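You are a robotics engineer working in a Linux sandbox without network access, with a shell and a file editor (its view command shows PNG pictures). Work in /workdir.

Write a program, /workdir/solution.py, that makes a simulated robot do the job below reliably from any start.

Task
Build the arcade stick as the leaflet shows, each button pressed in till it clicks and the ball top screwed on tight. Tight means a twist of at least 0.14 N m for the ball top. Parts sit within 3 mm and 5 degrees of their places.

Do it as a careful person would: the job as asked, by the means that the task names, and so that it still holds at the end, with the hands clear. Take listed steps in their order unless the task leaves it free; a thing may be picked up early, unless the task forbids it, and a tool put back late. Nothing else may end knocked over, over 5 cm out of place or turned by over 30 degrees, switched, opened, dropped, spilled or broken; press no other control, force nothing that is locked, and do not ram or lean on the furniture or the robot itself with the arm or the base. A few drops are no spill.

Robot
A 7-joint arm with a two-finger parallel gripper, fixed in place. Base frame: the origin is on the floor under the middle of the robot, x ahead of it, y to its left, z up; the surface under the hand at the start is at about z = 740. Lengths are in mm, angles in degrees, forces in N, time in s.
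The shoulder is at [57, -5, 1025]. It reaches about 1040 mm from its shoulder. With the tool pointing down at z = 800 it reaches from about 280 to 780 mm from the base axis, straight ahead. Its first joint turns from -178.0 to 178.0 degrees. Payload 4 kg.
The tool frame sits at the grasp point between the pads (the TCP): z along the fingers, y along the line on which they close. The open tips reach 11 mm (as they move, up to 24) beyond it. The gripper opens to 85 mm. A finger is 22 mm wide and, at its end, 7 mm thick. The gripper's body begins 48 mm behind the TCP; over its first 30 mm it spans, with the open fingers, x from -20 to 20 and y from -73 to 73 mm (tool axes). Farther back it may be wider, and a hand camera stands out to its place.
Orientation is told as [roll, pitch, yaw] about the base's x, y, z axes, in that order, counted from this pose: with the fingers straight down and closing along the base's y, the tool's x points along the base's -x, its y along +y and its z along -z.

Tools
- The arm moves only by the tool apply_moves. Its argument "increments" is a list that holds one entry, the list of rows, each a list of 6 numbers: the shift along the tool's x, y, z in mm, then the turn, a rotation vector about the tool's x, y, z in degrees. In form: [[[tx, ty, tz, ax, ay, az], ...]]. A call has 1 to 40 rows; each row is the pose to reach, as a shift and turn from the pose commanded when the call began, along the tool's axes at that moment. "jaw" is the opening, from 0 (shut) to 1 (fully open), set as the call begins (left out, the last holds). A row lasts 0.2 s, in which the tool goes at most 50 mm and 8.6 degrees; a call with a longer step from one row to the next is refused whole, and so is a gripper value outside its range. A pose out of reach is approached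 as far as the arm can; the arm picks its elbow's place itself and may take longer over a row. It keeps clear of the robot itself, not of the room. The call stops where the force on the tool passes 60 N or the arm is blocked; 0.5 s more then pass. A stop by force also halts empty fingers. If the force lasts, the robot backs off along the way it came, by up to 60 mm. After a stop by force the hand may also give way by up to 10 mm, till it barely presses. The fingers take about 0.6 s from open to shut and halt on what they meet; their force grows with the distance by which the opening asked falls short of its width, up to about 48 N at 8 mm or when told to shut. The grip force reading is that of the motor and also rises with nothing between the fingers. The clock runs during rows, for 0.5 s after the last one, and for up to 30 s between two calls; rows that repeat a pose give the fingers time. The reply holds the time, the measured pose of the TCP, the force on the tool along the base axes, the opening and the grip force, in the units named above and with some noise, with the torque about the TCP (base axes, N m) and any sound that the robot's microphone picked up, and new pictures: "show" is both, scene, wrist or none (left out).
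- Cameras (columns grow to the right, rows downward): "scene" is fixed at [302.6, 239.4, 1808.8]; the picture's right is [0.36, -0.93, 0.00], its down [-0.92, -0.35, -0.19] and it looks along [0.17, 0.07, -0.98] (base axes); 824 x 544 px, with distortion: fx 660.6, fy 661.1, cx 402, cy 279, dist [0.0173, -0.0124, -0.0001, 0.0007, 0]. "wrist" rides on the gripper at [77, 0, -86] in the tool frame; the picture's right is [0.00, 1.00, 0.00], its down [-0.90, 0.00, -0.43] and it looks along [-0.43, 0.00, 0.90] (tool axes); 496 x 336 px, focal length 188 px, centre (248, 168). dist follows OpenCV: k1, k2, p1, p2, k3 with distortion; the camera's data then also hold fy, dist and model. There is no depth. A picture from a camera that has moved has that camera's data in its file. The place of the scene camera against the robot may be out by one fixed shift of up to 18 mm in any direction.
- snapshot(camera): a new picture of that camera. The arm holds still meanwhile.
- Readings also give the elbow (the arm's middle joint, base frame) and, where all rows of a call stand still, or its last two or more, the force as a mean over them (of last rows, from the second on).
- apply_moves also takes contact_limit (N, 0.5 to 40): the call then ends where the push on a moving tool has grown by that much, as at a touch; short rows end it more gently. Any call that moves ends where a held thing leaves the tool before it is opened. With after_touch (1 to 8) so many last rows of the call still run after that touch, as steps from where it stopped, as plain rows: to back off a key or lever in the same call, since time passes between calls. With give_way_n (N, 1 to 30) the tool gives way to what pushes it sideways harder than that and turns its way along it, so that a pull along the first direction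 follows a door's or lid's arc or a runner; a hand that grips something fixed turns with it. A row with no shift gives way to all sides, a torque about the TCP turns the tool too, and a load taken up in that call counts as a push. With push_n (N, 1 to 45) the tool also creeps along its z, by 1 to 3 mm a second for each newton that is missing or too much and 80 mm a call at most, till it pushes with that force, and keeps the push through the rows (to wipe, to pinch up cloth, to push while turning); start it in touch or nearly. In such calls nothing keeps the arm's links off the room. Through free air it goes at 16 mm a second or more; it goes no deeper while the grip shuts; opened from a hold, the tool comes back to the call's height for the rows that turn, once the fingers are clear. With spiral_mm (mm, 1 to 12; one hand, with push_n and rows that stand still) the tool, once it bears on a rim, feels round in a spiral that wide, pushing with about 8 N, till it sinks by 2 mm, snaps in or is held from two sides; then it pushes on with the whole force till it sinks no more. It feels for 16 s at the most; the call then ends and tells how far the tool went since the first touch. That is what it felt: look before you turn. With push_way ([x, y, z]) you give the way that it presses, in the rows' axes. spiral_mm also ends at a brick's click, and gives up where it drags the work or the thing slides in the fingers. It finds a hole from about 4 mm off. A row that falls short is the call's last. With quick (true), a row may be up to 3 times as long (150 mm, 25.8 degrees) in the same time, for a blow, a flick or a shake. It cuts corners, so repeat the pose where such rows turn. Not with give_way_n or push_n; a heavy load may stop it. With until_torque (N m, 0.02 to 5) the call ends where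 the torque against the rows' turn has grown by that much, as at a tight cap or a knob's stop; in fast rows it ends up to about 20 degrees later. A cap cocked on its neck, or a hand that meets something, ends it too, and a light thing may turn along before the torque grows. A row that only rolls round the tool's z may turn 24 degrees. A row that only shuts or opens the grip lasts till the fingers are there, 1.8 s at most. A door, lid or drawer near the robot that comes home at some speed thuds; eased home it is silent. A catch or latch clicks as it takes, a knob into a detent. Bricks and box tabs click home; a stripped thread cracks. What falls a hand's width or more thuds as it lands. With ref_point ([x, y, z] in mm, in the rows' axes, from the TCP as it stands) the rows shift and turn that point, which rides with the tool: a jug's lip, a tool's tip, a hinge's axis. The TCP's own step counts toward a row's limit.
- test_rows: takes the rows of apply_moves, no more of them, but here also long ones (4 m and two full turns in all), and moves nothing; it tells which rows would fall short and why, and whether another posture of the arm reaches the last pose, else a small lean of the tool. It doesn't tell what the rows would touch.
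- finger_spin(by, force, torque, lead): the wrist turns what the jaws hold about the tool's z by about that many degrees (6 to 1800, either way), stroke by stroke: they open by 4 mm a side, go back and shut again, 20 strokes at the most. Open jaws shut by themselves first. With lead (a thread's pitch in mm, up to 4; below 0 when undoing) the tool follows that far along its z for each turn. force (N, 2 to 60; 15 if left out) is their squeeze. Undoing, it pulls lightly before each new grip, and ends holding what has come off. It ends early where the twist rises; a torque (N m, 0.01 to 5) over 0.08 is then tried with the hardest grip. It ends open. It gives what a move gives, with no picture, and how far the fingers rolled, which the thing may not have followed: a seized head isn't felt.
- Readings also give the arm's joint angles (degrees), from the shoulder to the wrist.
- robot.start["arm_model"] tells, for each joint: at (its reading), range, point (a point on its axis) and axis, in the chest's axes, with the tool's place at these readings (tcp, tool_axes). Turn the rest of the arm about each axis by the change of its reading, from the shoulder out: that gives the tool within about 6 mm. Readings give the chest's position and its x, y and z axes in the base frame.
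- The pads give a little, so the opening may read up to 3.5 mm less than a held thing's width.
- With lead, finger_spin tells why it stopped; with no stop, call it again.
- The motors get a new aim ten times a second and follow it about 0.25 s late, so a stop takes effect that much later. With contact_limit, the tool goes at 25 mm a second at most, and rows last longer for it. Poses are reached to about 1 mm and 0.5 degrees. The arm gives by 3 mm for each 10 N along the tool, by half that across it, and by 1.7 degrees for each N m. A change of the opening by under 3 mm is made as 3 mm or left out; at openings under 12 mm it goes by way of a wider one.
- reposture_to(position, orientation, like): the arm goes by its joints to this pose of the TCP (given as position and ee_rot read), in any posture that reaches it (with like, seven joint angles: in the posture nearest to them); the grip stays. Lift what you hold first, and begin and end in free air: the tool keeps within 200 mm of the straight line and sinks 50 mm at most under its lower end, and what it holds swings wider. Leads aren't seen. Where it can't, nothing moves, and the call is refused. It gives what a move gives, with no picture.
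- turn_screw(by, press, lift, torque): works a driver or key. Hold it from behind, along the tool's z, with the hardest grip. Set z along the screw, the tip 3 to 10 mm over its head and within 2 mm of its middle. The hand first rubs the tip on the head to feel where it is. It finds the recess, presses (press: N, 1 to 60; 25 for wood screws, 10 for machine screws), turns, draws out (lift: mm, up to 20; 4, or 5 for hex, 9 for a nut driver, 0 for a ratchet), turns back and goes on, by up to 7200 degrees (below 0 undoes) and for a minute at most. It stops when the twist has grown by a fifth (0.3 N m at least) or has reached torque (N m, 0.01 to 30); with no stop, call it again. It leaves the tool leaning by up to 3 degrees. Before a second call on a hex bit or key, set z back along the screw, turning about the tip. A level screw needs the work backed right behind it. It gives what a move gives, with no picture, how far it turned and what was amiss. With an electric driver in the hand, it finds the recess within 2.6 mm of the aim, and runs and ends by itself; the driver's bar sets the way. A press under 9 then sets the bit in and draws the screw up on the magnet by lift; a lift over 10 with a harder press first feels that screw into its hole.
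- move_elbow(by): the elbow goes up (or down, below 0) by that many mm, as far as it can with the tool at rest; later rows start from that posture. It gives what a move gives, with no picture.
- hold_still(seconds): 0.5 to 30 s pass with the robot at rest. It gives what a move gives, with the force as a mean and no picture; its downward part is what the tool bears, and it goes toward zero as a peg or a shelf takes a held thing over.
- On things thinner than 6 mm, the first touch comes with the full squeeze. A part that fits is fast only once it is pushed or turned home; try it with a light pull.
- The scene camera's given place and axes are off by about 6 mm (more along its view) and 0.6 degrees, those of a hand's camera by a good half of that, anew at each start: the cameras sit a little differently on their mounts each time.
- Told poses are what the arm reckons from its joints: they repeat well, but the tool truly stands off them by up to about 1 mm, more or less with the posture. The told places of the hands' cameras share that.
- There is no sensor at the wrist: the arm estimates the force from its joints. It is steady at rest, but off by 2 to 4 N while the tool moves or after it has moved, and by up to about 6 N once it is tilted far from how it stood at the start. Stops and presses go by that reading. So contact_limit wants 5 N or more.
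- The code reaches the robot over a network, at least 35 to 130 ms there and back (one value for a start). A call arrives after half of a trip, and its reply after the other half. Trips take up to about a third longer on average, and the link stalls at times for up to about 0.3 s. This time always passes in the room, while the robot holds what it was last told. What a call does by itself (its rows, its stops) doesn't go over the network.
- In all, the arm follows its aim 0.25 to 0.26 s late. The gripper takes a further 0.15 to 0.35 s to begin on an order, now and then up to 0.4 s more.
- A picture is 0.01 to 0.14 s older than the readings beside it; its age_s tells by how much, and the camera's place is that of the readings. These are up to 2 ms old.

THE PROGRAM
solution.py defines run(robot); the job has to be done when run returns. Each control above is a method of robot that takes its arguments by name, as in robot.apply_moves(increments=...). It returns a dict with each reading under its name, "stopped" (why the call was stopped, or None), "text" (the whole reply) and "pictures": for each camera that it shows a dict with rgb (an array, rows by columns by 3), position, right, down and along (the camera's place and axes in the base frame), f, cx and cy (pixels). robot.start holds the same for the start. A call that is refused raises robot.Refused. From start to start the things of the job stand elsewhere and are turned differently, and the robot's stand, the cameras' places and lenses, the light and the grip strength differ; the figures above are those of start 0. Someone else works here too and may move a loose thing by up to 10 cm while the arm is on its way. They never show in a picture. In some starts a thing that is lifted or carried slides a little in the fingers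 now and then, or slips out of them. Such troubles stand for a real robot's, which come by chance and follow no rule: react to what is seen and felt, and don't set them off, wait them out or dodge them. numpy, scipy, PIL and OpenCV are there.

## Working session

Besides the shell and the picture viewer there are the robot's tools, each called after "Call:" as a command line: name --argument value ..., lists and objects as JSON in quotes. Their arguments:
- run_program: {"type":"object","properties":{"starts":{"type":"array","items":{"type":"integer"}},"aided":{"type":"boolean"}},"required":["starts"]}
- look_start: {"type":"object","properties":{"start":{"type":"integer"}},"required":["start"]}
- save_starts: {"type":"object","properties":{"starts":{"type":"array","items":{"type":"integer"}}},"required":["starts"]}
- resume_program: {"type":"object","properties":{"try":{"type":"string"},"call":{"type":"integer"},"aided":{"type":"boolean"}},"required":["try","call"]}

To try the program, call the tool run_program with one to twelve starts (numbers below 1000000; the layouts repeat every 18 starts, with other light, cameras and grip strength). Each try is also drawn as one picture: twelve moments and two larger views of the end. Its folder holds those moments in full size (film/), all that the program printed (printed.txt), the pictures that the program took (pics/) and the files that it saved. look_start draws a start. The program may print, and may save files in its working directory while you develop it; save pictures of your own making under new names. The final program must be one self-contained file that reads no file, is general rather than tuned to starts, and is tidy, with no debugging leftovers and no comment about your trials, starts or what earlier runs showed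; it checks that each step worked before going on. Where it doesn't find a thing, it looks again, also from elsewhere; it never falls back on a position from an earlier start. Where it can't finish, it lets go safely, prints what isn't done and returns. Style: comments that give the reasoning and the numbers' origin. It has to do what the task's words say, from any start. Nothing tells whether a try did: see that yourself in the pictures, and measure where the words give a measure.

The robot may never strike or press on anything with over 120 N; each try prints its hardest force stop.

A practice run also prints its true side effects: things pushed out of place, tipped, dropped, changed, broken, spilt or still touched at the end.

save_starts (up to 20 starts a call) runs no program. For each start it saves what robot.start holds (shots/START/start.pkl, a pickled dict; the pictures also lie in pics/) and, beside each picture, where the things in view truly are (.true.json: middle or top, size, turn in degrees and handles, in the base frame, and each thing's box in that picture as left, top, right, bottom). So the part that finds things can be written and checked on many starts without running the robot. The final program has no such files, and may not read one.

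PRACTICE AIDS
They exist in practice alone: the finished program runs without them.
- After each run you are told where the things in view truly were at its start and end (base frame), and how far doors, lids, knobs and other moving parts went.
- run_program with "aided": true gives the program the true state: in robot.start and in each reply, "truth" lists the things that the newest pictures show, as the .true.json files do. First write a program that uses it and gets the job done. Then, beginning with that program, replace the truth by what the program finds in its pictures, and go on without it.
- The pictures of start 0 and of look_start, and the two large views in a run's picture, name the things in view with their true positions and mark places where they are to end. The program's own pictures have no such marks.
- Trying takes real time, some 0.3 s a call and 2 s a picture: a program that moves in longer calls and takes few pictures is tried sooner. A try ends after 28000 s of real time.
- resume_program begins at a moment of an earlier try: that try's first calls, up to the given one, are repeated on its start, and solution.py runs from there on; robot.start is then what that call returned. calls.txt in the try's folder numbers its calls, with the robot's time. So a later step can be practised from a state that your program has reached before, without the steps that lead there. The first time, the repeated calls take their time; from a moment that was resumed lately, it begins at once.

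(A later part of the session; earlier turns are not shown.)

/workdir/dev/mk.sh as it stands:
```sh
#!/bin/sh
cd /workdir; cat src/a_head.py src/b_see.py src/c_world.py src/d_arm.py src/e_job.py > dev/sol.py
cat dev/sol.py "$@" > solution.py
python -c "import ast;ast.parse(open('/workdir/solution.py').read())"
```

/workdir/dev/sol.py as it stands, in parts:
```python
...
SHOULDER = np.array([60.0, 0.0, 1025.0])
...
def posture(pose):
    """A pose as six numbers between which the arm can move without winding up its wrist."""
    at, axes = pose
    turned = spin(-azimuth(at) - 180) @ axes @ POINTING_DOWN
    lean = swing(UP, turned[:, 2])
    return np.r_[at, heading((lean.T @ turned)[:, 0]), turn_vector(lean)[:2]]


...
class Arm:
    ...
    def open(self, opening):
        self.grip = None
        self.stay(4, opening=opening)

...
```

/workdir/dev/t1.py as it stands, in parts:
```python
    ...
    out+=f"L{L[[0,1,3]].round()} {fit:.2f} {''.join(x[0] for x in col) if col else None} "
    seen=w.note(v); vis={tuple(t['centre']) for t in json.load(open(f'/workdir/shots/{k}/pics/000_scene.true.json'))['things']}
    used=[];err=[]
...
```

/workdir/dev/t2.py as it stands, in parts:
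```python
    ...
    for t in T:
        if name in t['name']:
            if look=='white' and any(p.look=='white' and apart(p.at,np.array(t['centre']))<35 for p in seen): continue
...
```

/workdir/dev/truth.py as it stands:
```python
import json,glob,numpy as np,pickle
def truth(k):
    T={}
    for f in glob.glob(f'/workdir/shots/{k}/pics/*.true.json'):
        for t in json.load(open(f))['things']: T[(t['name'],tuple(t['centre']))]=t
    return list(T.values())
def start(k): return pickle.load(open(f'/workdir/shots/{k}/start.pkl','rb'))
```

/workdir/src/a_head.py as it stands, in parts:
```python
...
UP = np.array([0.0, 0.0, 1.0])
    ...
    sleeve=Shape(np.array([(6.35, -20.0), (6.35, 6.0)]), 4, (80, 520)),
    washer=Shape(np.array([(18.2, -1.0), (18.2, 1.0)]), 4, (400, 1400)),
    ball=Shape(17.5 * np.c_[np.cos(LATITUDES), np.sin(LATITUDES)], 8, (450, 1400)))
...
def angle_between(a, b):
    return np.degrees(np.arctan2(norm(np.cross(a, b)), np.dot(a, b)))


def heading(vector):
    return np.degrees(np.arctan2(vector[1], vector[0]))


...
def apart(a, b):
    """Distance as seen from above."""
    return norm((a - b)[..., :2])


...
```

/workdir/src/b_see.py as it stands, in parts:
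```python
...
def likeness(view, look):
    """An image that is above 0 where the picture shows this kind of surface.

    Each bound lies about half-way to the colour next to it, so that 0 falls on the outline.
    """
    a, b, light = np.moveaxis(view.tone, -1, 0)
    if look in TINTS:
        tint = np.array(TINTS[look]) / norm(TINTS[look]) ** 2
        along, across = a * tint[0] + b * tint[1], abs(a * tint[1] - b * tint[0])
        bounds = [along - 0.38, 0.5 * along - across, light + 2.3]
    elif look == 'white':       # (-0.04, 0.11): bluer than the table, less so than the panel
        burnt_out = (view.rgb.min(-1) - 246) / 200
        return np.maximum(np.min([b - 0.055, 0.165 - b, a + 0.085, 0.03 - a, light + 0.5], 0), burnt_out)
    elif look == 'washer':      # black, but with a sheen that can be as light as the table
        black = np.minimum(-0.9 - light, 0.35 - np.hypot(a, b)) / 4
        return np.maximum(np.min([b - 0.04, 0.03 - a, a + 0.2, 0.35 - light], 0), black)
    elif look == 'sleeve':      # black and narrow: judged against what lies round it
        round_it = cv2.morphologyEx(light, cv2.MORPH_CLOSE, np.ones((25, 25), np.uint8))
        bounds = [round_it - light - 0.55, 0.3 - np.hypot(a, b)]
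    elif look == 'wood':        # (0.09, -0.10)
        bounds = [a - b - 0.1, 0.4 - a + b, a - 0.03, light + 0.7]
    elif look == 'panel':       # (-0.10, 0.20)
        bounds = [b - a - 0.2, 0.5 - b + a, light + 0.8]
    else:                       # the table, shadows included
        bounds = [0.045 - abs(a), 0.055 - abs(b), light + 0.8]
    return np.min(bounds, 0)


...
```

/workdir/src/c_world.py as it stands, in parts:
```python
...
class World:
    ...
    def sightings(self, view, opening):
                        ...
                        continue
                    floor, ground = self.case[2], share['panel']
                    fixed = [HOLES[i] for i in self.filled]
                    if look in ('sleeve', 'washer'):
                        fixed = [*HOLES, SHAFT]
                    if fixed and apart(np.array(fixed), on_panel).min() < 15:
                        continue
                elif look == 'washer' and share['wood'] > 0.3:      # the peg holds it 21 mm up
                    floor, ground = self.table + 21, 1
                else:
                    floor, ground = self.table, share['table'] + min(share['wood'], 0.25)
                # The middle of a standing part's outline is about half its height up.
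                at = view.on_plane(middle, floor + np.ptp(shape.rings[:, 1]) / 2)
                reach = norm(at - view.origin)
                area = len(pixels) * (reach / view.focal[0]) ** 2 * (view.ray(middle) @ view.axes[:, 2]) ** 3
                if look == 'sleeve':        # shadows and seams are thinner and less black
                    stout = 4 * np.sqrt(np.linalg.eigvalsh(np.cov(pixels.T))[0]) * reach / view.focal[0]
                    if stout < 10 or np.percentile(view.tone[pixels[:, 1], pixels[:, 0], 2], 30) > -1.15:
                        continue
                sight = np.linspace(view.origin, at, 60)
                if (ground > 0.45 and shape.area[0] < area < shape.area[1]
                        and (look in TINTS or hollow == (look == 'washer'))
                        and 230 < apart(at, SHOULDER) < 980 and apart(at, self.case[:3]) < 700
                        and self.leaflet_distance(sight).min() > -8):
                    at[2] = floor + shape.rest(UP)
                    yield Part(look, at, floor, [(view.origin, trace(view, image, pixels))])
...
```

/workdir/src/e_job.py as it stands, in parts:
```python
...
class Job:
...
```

View /workdir/dev/s.png

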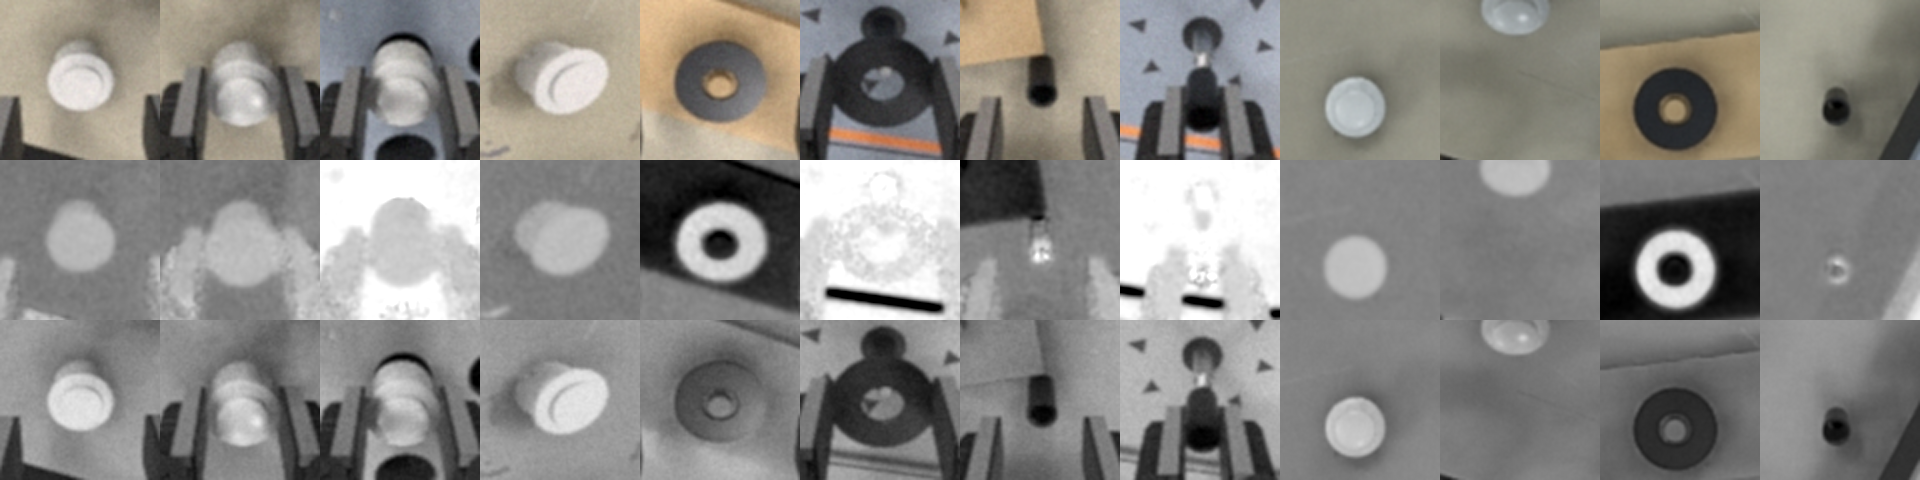

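```bash
cd /workdir && sed -i "s/2\], 30) > -1.15/2], 20) > -1.0/" src/c_world.py && dev/mk.sh && sed -i "s/if name in t\['name'\]:/if name in t['name'] and 'box' in t:/" dev/t2.py && sed -i "s/\['things'\]}$/['things'] if 'box' in t}/" dev/t1.py && python dev/t2.py >/dev/null; (python dev/t1.py $(seq 0 26) > /tmp/a.txt 2>&1 &  python dev/t1.py $(seq 27 53) > /tmp/b.txt 2>&1; wait); cat /tmp/a.txt /tmp/b.txt | sed 's/\. / /g; s/  */ /g; s/rygbgbry//; s/\[[^]]*\]//g; s/ 9. / /' | tr '\n' ';'
```

```text
1  err 7 FALSE sleeve FALSE sleeve;4  MISS washer err 11 FALSE sleeve noblock;6  MISS green err 9 ;7  err 6 FALSE sleeve FALSE sleeve;12  err 4 FALSE sleeve;13  err 9 FALSE sleeve;14  MISS washer err 10 ;15  MISS washer err 13 noblock;17  MISS blue err 26 ;18  MISS sleeve err 4 ;22  err 5 FALSE sleeve;24  err 7 FALSE sleeve;25  MISS washer err 13 ;27  err 6 FALSE sleeve;29  MISS green err 7 FALSE sleeve;30  err 6 FALSE sleeve;31  err 5 FALSE white;32  MISS washer err 3 noblock;33  err 3 FALSE sleeve;34  err 11 FALSE sleeve;35  err 6 FALSE sleeve FALSE sleeve;36  MISS white err 6 noblock;38  MISS white err 4 ;39  MISS washer MISS red err 5 noblock;41  err 8 FALSE sleeve;45  MISS white err 6 ;46  err 8 FALSE sleeve;47  MISS green err 5 FALSE sleeve;48 None MISS blue err 6 ;51  err 4 FALSE sleeve;52  MISS white err 6 noblock;
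```

View /workdir/dev/s.png

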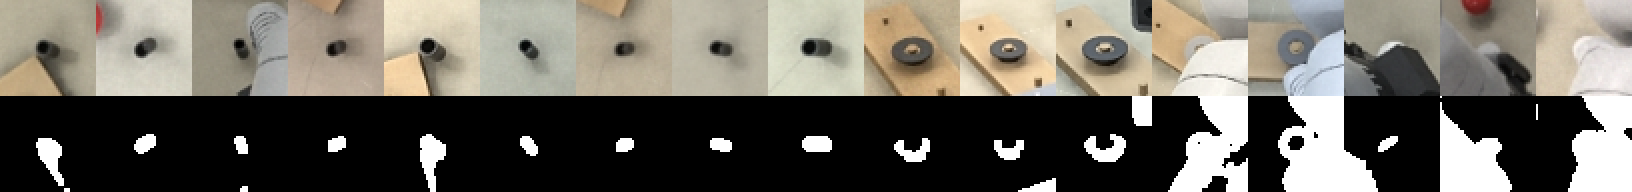

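```bash
cd /workdir && python - <<'E'
s=open('src/c_world.py').read()
s=s.replace("""floor, ground = self.table + 21, 1""","""floor, ground, hollow = self.table + 21, 1, True""")
open('src/c_world.py','w').write(s)
s=open('src/a_head.py').read()
s=s.replace("4, (400, 1400))","4, (300, 1400))")
open('src/a_head.py','w').write(s)
s=open('src/b_see.py').read()
s=s.replace("bounds = [round_it - light - 0.55, 0.3 - np.hypot(a, b)]","bounds = [round_it - light - 0.6, 0.3 - np.hypot(a, b), 4 * (b - a + 0.16)]")
open('src/b_see.py','w').write(s)
E
cat > dev/tail.py <<'E'


# ======== development logging only
import pickle, inspect, time, traceback, copy, zlib
np.set_printoptions(precision=1, suppress=True, linewidth=250)
LOG, TXT, JOB = [], [], []
def note(*a): TXT.append(' '.join(str(x) for x in a))
class Proxy:
    def __init__(s, r): s.r, s.start, s.Refused, s.n, s.truth = r, r.start, r.Refused, 0, r.start.get('truth'); s.keep('start', {}, r.start)
    def keep(s, name, kw, rep):
        tag = '/'.join(f.function for f in inspect.stack(0)[::-1] if f.function not in ('run','_run','keep','call','build','attempt','follow','<module>','wrapped','__init__') and 'solution' in f.filename or False)
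        j = JOB[0] if JOB else None
        d = {k: v for k, v in rep.items() if k not in ('pictures', 'text')}
        d.update(n=s.n, tag=tag, name=name, kw={k: v for k, v in kw.items() if k != 'increments'})
        if rep.get('pictures'):
            d['pictures'] = {c: {**p, 'rgb': cv2.imencode('.png', p['rgb'])[1]} for c, p in rep['pictures'].items()}
            if j: d['state'] = copy.deepcopy(dict(mount=j.mount, tints=j.tints, held=j.held and (j.held.kind, j.held.at, j.held.axis), case=j.world and j.world.case, leaflet=j.world and j.world.leaflet, filled=j.world and j.world.filled))
        if rep.get('truth'): s.truth = rep['truth']
        LOG.append(d)
        if name not in ('start', 'snapshot'):
            ex = {k: v for k, v in rep.items() if k in ('heard', 'fingers rolled', 'the tool went since the first touch') or 'reach' in k}
            note(' ', s.n, rep['time_s'], '/'.join(tag.split('/')[-4:]), rep['position'], 'F', rep['wrist_force'], 'w', rep['gripper_width'], 'q', [round(q) for q in rep['joint angles']][2:], (rep['stopped'] or '')[:70], ex or '')
    def __getattr__(s, name):
        def call(**kw):
            rep = getattr(s.r, name)(**kw); s.n += 1; s.keep(name, kw, rep); return rep
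        return call
def near(job, at):
    T = [t for t in job.robot.truth or [] if 'case' not in t['name'] and 'block' not in t['name']]
    if not T: return ''
    t = min(T, key=lambda t: apart(np.array(t['centre']), at))
    return f"TRUE {t['name']} d={np.array(t['centre']) - at} tilt {t['tilt']} yaw {t['yaw']}"
def watch(owner, name, say):
    f = getattr(owner, name) if owner else globals()[name]
    def wrapped(*a, **k):
        r = f(*a, **k); note(name.upper(), say(r, *a)); return r
    setattr(owner, name, wrapped) if owner else globals().__setitem__(name, wrapped)
watch(None, 'fit_part', lambda r, p: f'{p.kind} {p.at} {p.axis} views {len(p.outlines)} misfit {r[0]:.2f} lead {r[1]:.2f} {near(JOB[0], p.at)}')
watch(None, 'refit_place', lambda r, p: f'{p.kind} {p.at} {near(JOB[0], p.at)}')
watch(None, 'calibrate', lambda r, *a: f'{r[0].round(2).tolist()} {r[1]} {r[2]:.2f} {len(a[0])}')
watch(None, 'track_case', lambda r, v, c, *a: f'{r} {None if r is None else r - c} ' + str([(t["centre"], t["yaw"]) for t in JOB[0].robot.truth or [] if 'case' in t['name']]))
watch(None, 'find_leaflet', lambda r, *a: f'{r[0]} {r[1]:.2f}')
watch(None, 'read_colours', lambda r, *a: r)
watch(None, 'find_thread', lambda r, *a: f'az {heading(r[0]):.0f} el {np.degrees(np.arcsin(r[0][2])):.0f} {r[1]:.2f}')
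watch(Job, 'ball_axis', lambda r, j, b: f'az {heading(r):.0f} tilt {angle_between(r, UP):.0f} {near(j, b.at)}')
watch(Job, 'line_up', lambda r, j, *a: f'{j.held} {posture((j.arm.at, r))[3:]} HELD {j.arm.at + j.arm.axes @ j.held.at} {near(j, j.arm.at + j.arm.axes @ j.held.at)}')
watch(Job, 'grip', lambda r, j, p, ax: f'{p.kind} r {apart(p.at, SHOULDER):.0f} {posture((p.at, ax))[3:]}')
_init = Job.__init__
def _i(s, r): JOB.append(s); s.world = s.held = None; _init(s, r)
Job.__init__ = _i
_print = print
def print(*a): note('>>>', *a); _print(LOG[-1]['n'], *a)
_run = run
def run(robot):
    try: _run(Proxy(robot))
    except Exception: print(traceback.format_exc()[-900:])
    finally:
        pickle.dump(LOG, open('log.pkl', 'wb')); open('log.txt', 'w').write('\n'.join(TXT))
E
dev/mk.sh dev/tail.py
```

```text
(no output)
```

Call:
run_program --starts '[0]' --aided true

```text
start 0: the program ran to its end; ended at 1444 s after 845 calls; force stops 0; side effects: none; picture: runs/011_start0/film.png
truly, at the start (base frame, mm): arcade stick case middle [431.0, 389.0, 784.0], turned -45.0 degrees; shaft sleeve middle [300.0, 571.0, 753.0], turned -16.0 degrees; dust washer middle [200.0, 605.0, 762.0], turned -34.0 degrees; red button middle [649.0, 252.0, 752.0], turned -152.0 degrees; yellow button middle [598.0, 150.0, 752.0], turned -161.0 degrees; green button middle [300.0, 298.0, 752.0], turned -178.0 degrees; blue button middle [610.0, 430.0, 752.0], turned -131.0 degrees; green button middle [710.0, 65.0, 752.0], turned 45.0 degrees; blue button middle [562.0, 228.0, 752.0], turned 105.0 degrees; red button middle [662.0, 90.0, 752.0], turned 37.0 degrees; yellow button middle [480.0, 170.0, 752.0], turned -42.0 degrees; white button middle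 [64.0, 520.0, 752.0], turned -131.0 degrees; white button middle [358.0, 666.0, 752.0], turned -122.0 degrees; white button middle [227.0, 373.0, 752.0], turned -79.0 degrees; ball top middle [267.0, 697.0, 757.0], turned -1.0 degrees
truly, at the end (base frame, mm): arcade stick case middle [431.0, 389.0, 784.0], turned -45.0 degrees; shaft sleeve middle [357.0, 446.0, 805.0], turned 49.0 degrees; dust washer middle [357.0, 446.0, 793.0], turned -49.0 degrees; red button middle [426.0, 400.0, 787.0], turned -128.0 degrees; yellow button middle [481.0, 296.0, 787.0], turned 92.0 degrees; green button middle [488.0, 357.0, 787.0], turned -126.0 degrees; blue button middle [511.0, 326.0, 787.0], turned 159.0 degrees; green button middle [396.0, 371.0, 787.0], turned 94.0 degrees; blue button middle [432.0, 354.0, 787.0], turned 113.0 degrees; red button middle [459.0, 328.0, 787.0], turned 32.0 degrees; yellow button middle [462.0, 384.0, 787.0], turned -105.0 degrees; white button middle [554.0, 369.0, 787.0], turned 123.0 degrees; white button middle [527.0, 395.0, 787.0], turned 166.0 degrees; white button middle [500.0, 422.0, 787.0], turned -101.0 degrees; ball top middle [150.0, 490.0, 757.0], turned 180.0 degrees; peg block middle [200.0, 605.0, 752.0], turned -34.0 degrees
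411 ball: the ball part could not be made ready
497 ball: the ball part could not be made ready
585 ball: the ball part could not be made ready
673 ball: the ball part could not be made ready
759 ball: the ball part could not be made ready
845 ball: the ball part could not be made ready
845 Not finished: ball failed 6 times
```

```bash
cd /workdir; d=$(ls -d runs/* | tail -1); head -70 $d/log.txt | cut -c1-220
```

```text
  1 8.1 calibrate/reposture [356.7, 311.4, 1000.6] F [-0.6, -0.5, -0.4] w 85.0 q [-4, 92, 2, 69, -1]  
  2 9.9 calibrate/look_at/travel [364.8, 297.2, 959.2] F [0.4, 1.6, 0.3] w 85.0 q [-4, 123, 1, 25, 0]  
  3 12.8 calibrate/look_at/travel [408.8, 391.9, 876.3] F [0.2, 0.0, -0.3] w 85.0 q [12, 85, -9, 58, -63]  
  4 15.4 calibrate/look_at/travel [463.4, 358.7, 875.2] F [-1.0, -0.3, -0.2] w 85.0 q [-4, 64, 3, 79, -2]  
  5 18.2 calibrate/look_at/travel [485.9, 339.9, 877.3] F [-1.5, 0.9, -1.0] w 85.0 q [-22, 79, 17, 62, 58]  
  6 20.9 calibrate/look_at/travel [404.7, 375.1, 876.9] F [0.2, 0.0, -0.9] w 85.0 q [-5, 88, 4, 55, -3]  
CALIBRATE [-2.63, 0.06, -2.71, 0.13, 0.24, 0.34] [430.6 388.8 789.6 -44.8] 0.19 5
FIND_LEAFLET [595.5 611.5 737.6  43.5] 0.94
  7 25.3 read_leaflet/look_at/travel [569.5, 538.0, 921.2] F [-0.4, 2.1, -0.5] w 85.0 q [-4, 71, 5, 32, -4]  
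FIND_LEAFLET [595.7 614.1 737.6  43.8] 0.95
READ_COLOURS ['red', 'yellow', 'green', 'blue', 'green', 'blue', 'red', 'yellow']
  9 29.5 locate/examine/look_at/travel [237.2, 373.7, 825.1] F [0.2, 0.5, -1.3] w 85.0 q [-9, 110, 8, 38, -7]  
FIT_PART white [222.7 377.5 751.2] [-0.4  0.9  0.1] views 1 misfit 0.59 lead 0.01 TRUE white button d=[ 4.3 -4.5  0.8] tilt 0 yaw -79.0
  10 32.4 locate/examine/look_at/travel [222.7, 377.9, 821.5] F [0.1, 1.2, 0.5] w 85.0 q [6, 111, -6, 37, -54]  
FIT_PART white [225.6 371.9 756.7] [0. 0. 1.] views 2 misfit 0.63 lead 0.19 TRUE white button d=[ 1.4  1.1 -4.7] tilt 0 yaw -79.0
  11 36.6 locate/examine/look_at/travel [226.1, 371.2, 826.6] F [-0.4, 0.0, -0.1] w 85.0 q [-26, 111, 23, 40, 39]  
FIT_PART white [226.1 372.2 756.7] [0. 0. 1.] views 3 misfit 0.60 lead 0.27 TRUE white button d=[ 0.9  0.8 -4.7] tilt 0 yaw -79.0
  12 40.3 mount_button/fetch/grip/travel [226.3, 374.2, 821.5] F [-0.9, 0.3, -1.3] w 70.0 q [-10, 106, 8, 45, -7]  
REFIT_PLACE white [226.2 371.8 756.7] TRUE white button d=[ 0.8  1.2 -4.7] tilt 0 yaw -79.0
  13 41.6 fetch/grip/settle/go [227.1, 373.2, 811.8] F [-1.8, 1.2, -0.6] w 41.3 q [-9, 107, 8, 43, -8]  
  14 44.6 fetch/grip/feel/go [226.6, 373.5, 776.4] F [-0.9, 0.3, -0.4] w 41.3 q [-9, 108, 9, 38, -8]  
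  15 45.4 fetch/grip/settle/go [227.7, 373.6, 776.8] F [-0.5, 0.7, -0.5] w 41.3 q [-9, 108, 9, 38, -8]  
  16 46.2 fetch/grip/settle/go [226.9, 373.2, 776.4] F [0.1, 0.2, -1.1] w 41.3 q [-9, 108, 8, 38, -8]  
  17 48.2 mount_button/fetch/grip/stay [226.9, 373.3, 776.6] F [0.1, 0.3, -0.6] w 27.3 q [-9, 108, 8, 38, -8]  
  18 48.9 fetch/grip/rise/go [226.5, 373.5, 797.1] F [-1.5, 0.0, -0.9] w 27.3 q [-10, 107, 8, 41, -7]  
GRIP white r 407 [ 0.  0. -5.]
  19 52.6 mount_button/put_in/line_up/travel [482.1, 406.3, 841.5] F [-1.3, 0.3, -1.4] w 27.3 q [-4, 64, 3, 69, -2]  
TRACK_CASE [430.9 388.3 789.6 -44.7] [ 0.3 -0.5  0.   0. ] [([431.0, 389.0, 784.0], -45.0)]
LINE_UP Held(kind='white', at=array([ 0. ,  0. , 19.9]), axis=array([-0.1, -0. , -1. ])) [ 0.  -0.6 -4.9] HELD [480.8 405.2 821.6] TRUE white button d=[ 0.2  0.8 -4.6] tilt 1 yaw -100.0
  20 53.8 mount_button/put_in/travel [500.9, 422.7, 836.5] F [-1.0, 1.0, -0.4] w 27.3 q [-4, 57, 3, 73, -1]  
  21 54.6 mount_button/put_in/settle/go [500.9, 422.4, 832.2] F [-1.6, 0.4, -0.2] w 27.3 q [-4, 57, 3, 72, -2]  
  22 55.4 mount_button/put_in/settle/go [500.5, 423.8, 833.7] F [-2.1, 1.3, 0.4] w 27.3 q [-4, 57, 3, 72, -1]  
  23 56.8 mount_button/put_in/feel/go [501.1, 423.1, 822.9] F [-1.6, 0.9, 0.4] w 27.3 q [-4, 57, 3, 71, -1]  
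  24 58.6 mount_button/let_go/open/stay [501.0, 423.1, 822.9] F [-1.6, 0.9, 0.4] w 33.6 q [-4, 57, 3, 71, -1]  
  25 59.5 mount_button/let_go/rise/go [500.9, 422.6, 852.8] F [-0.6, 0.1, -0.5] w 33.6 q [-4, 56, 3, 75, -1]  
  26 60.7 mount_button/press/travel [499.2, 422.0, 846.1] F [-1.0, 1.0, -1.9] w 33.6 q [-4, 65, 4, 64, -2]  
  27 62.3 mount_button/press/stay [499.4, 421.7, 845.9] F [-1.0, 1.2, -1.2] w 0.0 q [-4, 65, 4, 64, -2]  
  28 63.1 mount_button/press/settle/go [499.5, 421.8, 841.2] F [1.2, 0.2, -1.0] w 0.0 q [-4, 65, 4, 64, -2]  
  29 63.9 mount_button/press/settle/go [499.3, 421.8, 842.2] F [1.0, 0.6, -0.2] w 0.0 q [-4, 65, 4, 64, -2]  
  30 66.2 mount_button/press/feel/go [499.0, 421.9, 823.9] F [-0.2, 1.2, 0.7] w 0.0 q [-4, 66, 4, 62, -2] stopped in row 9: the force on the tool changed by as much as was aske 
  31 67.6 mount_button/press/push/stay [499.4, 422.4, 823.5] F [-7.4, -5.7, 24.9] w 0.0 q [-4, 66, 4, 62, -2]  
  32 69.0 mount_button/press/push/stay [499.1, 422.0, 822.3] F [-11.3, -9.6, 34.1] w 0.0 q [-4, 66, 4, 61, -2]  {'heard': 'snap'}
  33 70.2 mount_button/press/rise/go [499.4, 422.6, 854.4] F [-0.9, 0.1, -1.3] w 0.0 q [-4, 64, 4, 66, -2]  
  34 73.0 locate/examine/look_at/travel [352.0, 660.0, 826.8] F [0.4, 0.6, -1.6] w 84.7 q [-8, 42, 8, 67, -3]  
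FIT_PART white [358.  665.9 756.7] [0. 0. 1.] views 1 misfit 0.27 lead 0.23 TRUE white button d=[ 0.   0.1 -4.7] tilt 0 yaw -122.0
  35 75.1 mount_button/fetch/grip/travel [358.4, 664.6, 821.2] F [-0.9, 0.8, -0.3] w 70.0 q [-7, 31, 8, 76, -2]  
REFIT_PLACE white [358.  665.6 756.7] TRUE white button d=[ 0.   0.4 -4.7] tilt 0 yaw -122.0
  36 76.5 fetch/grip/settle/go [357.3, 664.3, 811.9] F [-0.4, 0.7, -0.2] w 40.9 q [-8, 31, 7, 75, -2]  
  37 77.3 fetch/grip/settle/go [356.6, 663.2, 811.2] F [-0.9, 0.5, -1.3] w 40.9 q [-8, 33, 7, 74, -2]  
  38 80.3 fetch/grip/feel/go [357.3, 664.5, 775.6] F [-0.6, 2.6, -0.4] w 40.9 q [-7, 34, 8, 70, -2]  
  39 81.0 fetch/grip/settle/go [357.4, 663.4, 776.2] F [0.1, 0.8, 0.2] w 40.9 q [-8, 34, 8, 71, -2]  
  40 81.8 fetch/grip/settle/go [357.2, 664.6, 776.4] F [0.1, 0.0, 0.7] w 40.9 q [-7, 33, 7, 71, -3]  
  41 83.8 mount_button/fetch/grip/stay [357.3, 664.5, 776.4] F [-0.6, 0.0, 0.5] w 26.9 q [-8, 34, 7, 70, -2]  
  42 84.7 fetch/grip/rise/go [357.0, 663.9, 795.9] F [0.0, -0.2, -1.8] w 26.9 q [-8, 33, 7, 72, -2]  
GRIP white r 729 [ 0. -0.  5.]
  43 88.4 mount_button/put_in/line_up/travel [500.4, 399.5, 842.7] F [-0.3, 0.7, -1.0] w 26.9 q [9, 75, -3, 56, -50]  
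TRACK_CASE [430.6 388.2 789.6 -44.7] [-0.3 -0.1  0.   0. ] [([431.0, 389.0, 784.0], -45.0)]
LINE_UP Held(kind='white', at=array([-0.5,  0. , 19.7]), axis=array([ 0.1, -0. , -1. ])) [-51.    3.8   3.6] HELD [501.7 399.4 823. ] TRUE white button d=[-0.7  0.6 -5. ] tilt 0 yaw 164.0
  44 89.6 mount_button/put_in/travel [525.1, 394.6, 836.5] F [0.3, 0.8, -0.2] w 26.9 q [9, 71, -4, 56, -48]  
  45 90.4 mount_button/put_in/settle/go [523.9, 395.8, 832.4] F [0.4, 1.3, 0.7] w 26.9 q [9, 72, -4, 56, -48]  
  46 91.2 mount_button/put_in/settle/go [525.5, 394.7, 832.3] F [0.6, 1.5, -0.5] w 26.9 q [9, 71, -4, 56, -48]  
  47 92.4 mount_button/put_in/feel/go [525.0, 394.9, 823.6] F [0.9, 1.4, 0.5] w 26.9 q [9, 72, -4, 55, -48]  
  48 94.2 mount_button/let_go/open/stay [524.5, 394.9, 823.4] F [-1.1, 0.4, 0.6] w 33.2 q [9, 72, -4, 55, -48]  
  49 95.1 mount_button/let_go/rise/go [524.5, 394.9, 854.0] F [-0.3, 0.7, -1.1] w 33.2 q [9, 70, -4, 59, -48]  
  50 96.3 mount_button/press/travel [525.9, 395.2, 845.3] F [-0.4, 0.8, -0.8] w 33.2 q [7, 64, -6, 65, -45]  
  51 97.9 mount_button/press/stay [525.9, 395.3, 845.4] F [-0.5, 0.8, -0.8] w 0.0 q [7, 64, -6, 65, -45]  
  52 98.8 mount_button/press/settle/go [526.1, 395.4, 841.8] F [-0.1, 1.1, -1.1] w 0.0 q [7, 64, -6, 65, -45]  
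  53 101.3 mount_button/press/feel/go [526.2, 395.2, 823.9] F [-1.0, 0.8, 0.8] w 0.0 q [7, 66, -6, 62, -45] stopped in row 9: the force on the tool changed by as much as was aske 
  54 102.7 mount_button/press/push/stay [526.2, 395.1, 823.5] F [-7.4, -4.9, 23.9] w 0.0 q [7, 66, -6, 62, -45]  
  55 104.0 mount_button/press/push/stay [526.2, 395.3, 823.0] F [-10.6, -7.6, 34.1] w 0.0 q [7, 66, -6, 61, -45]  
```

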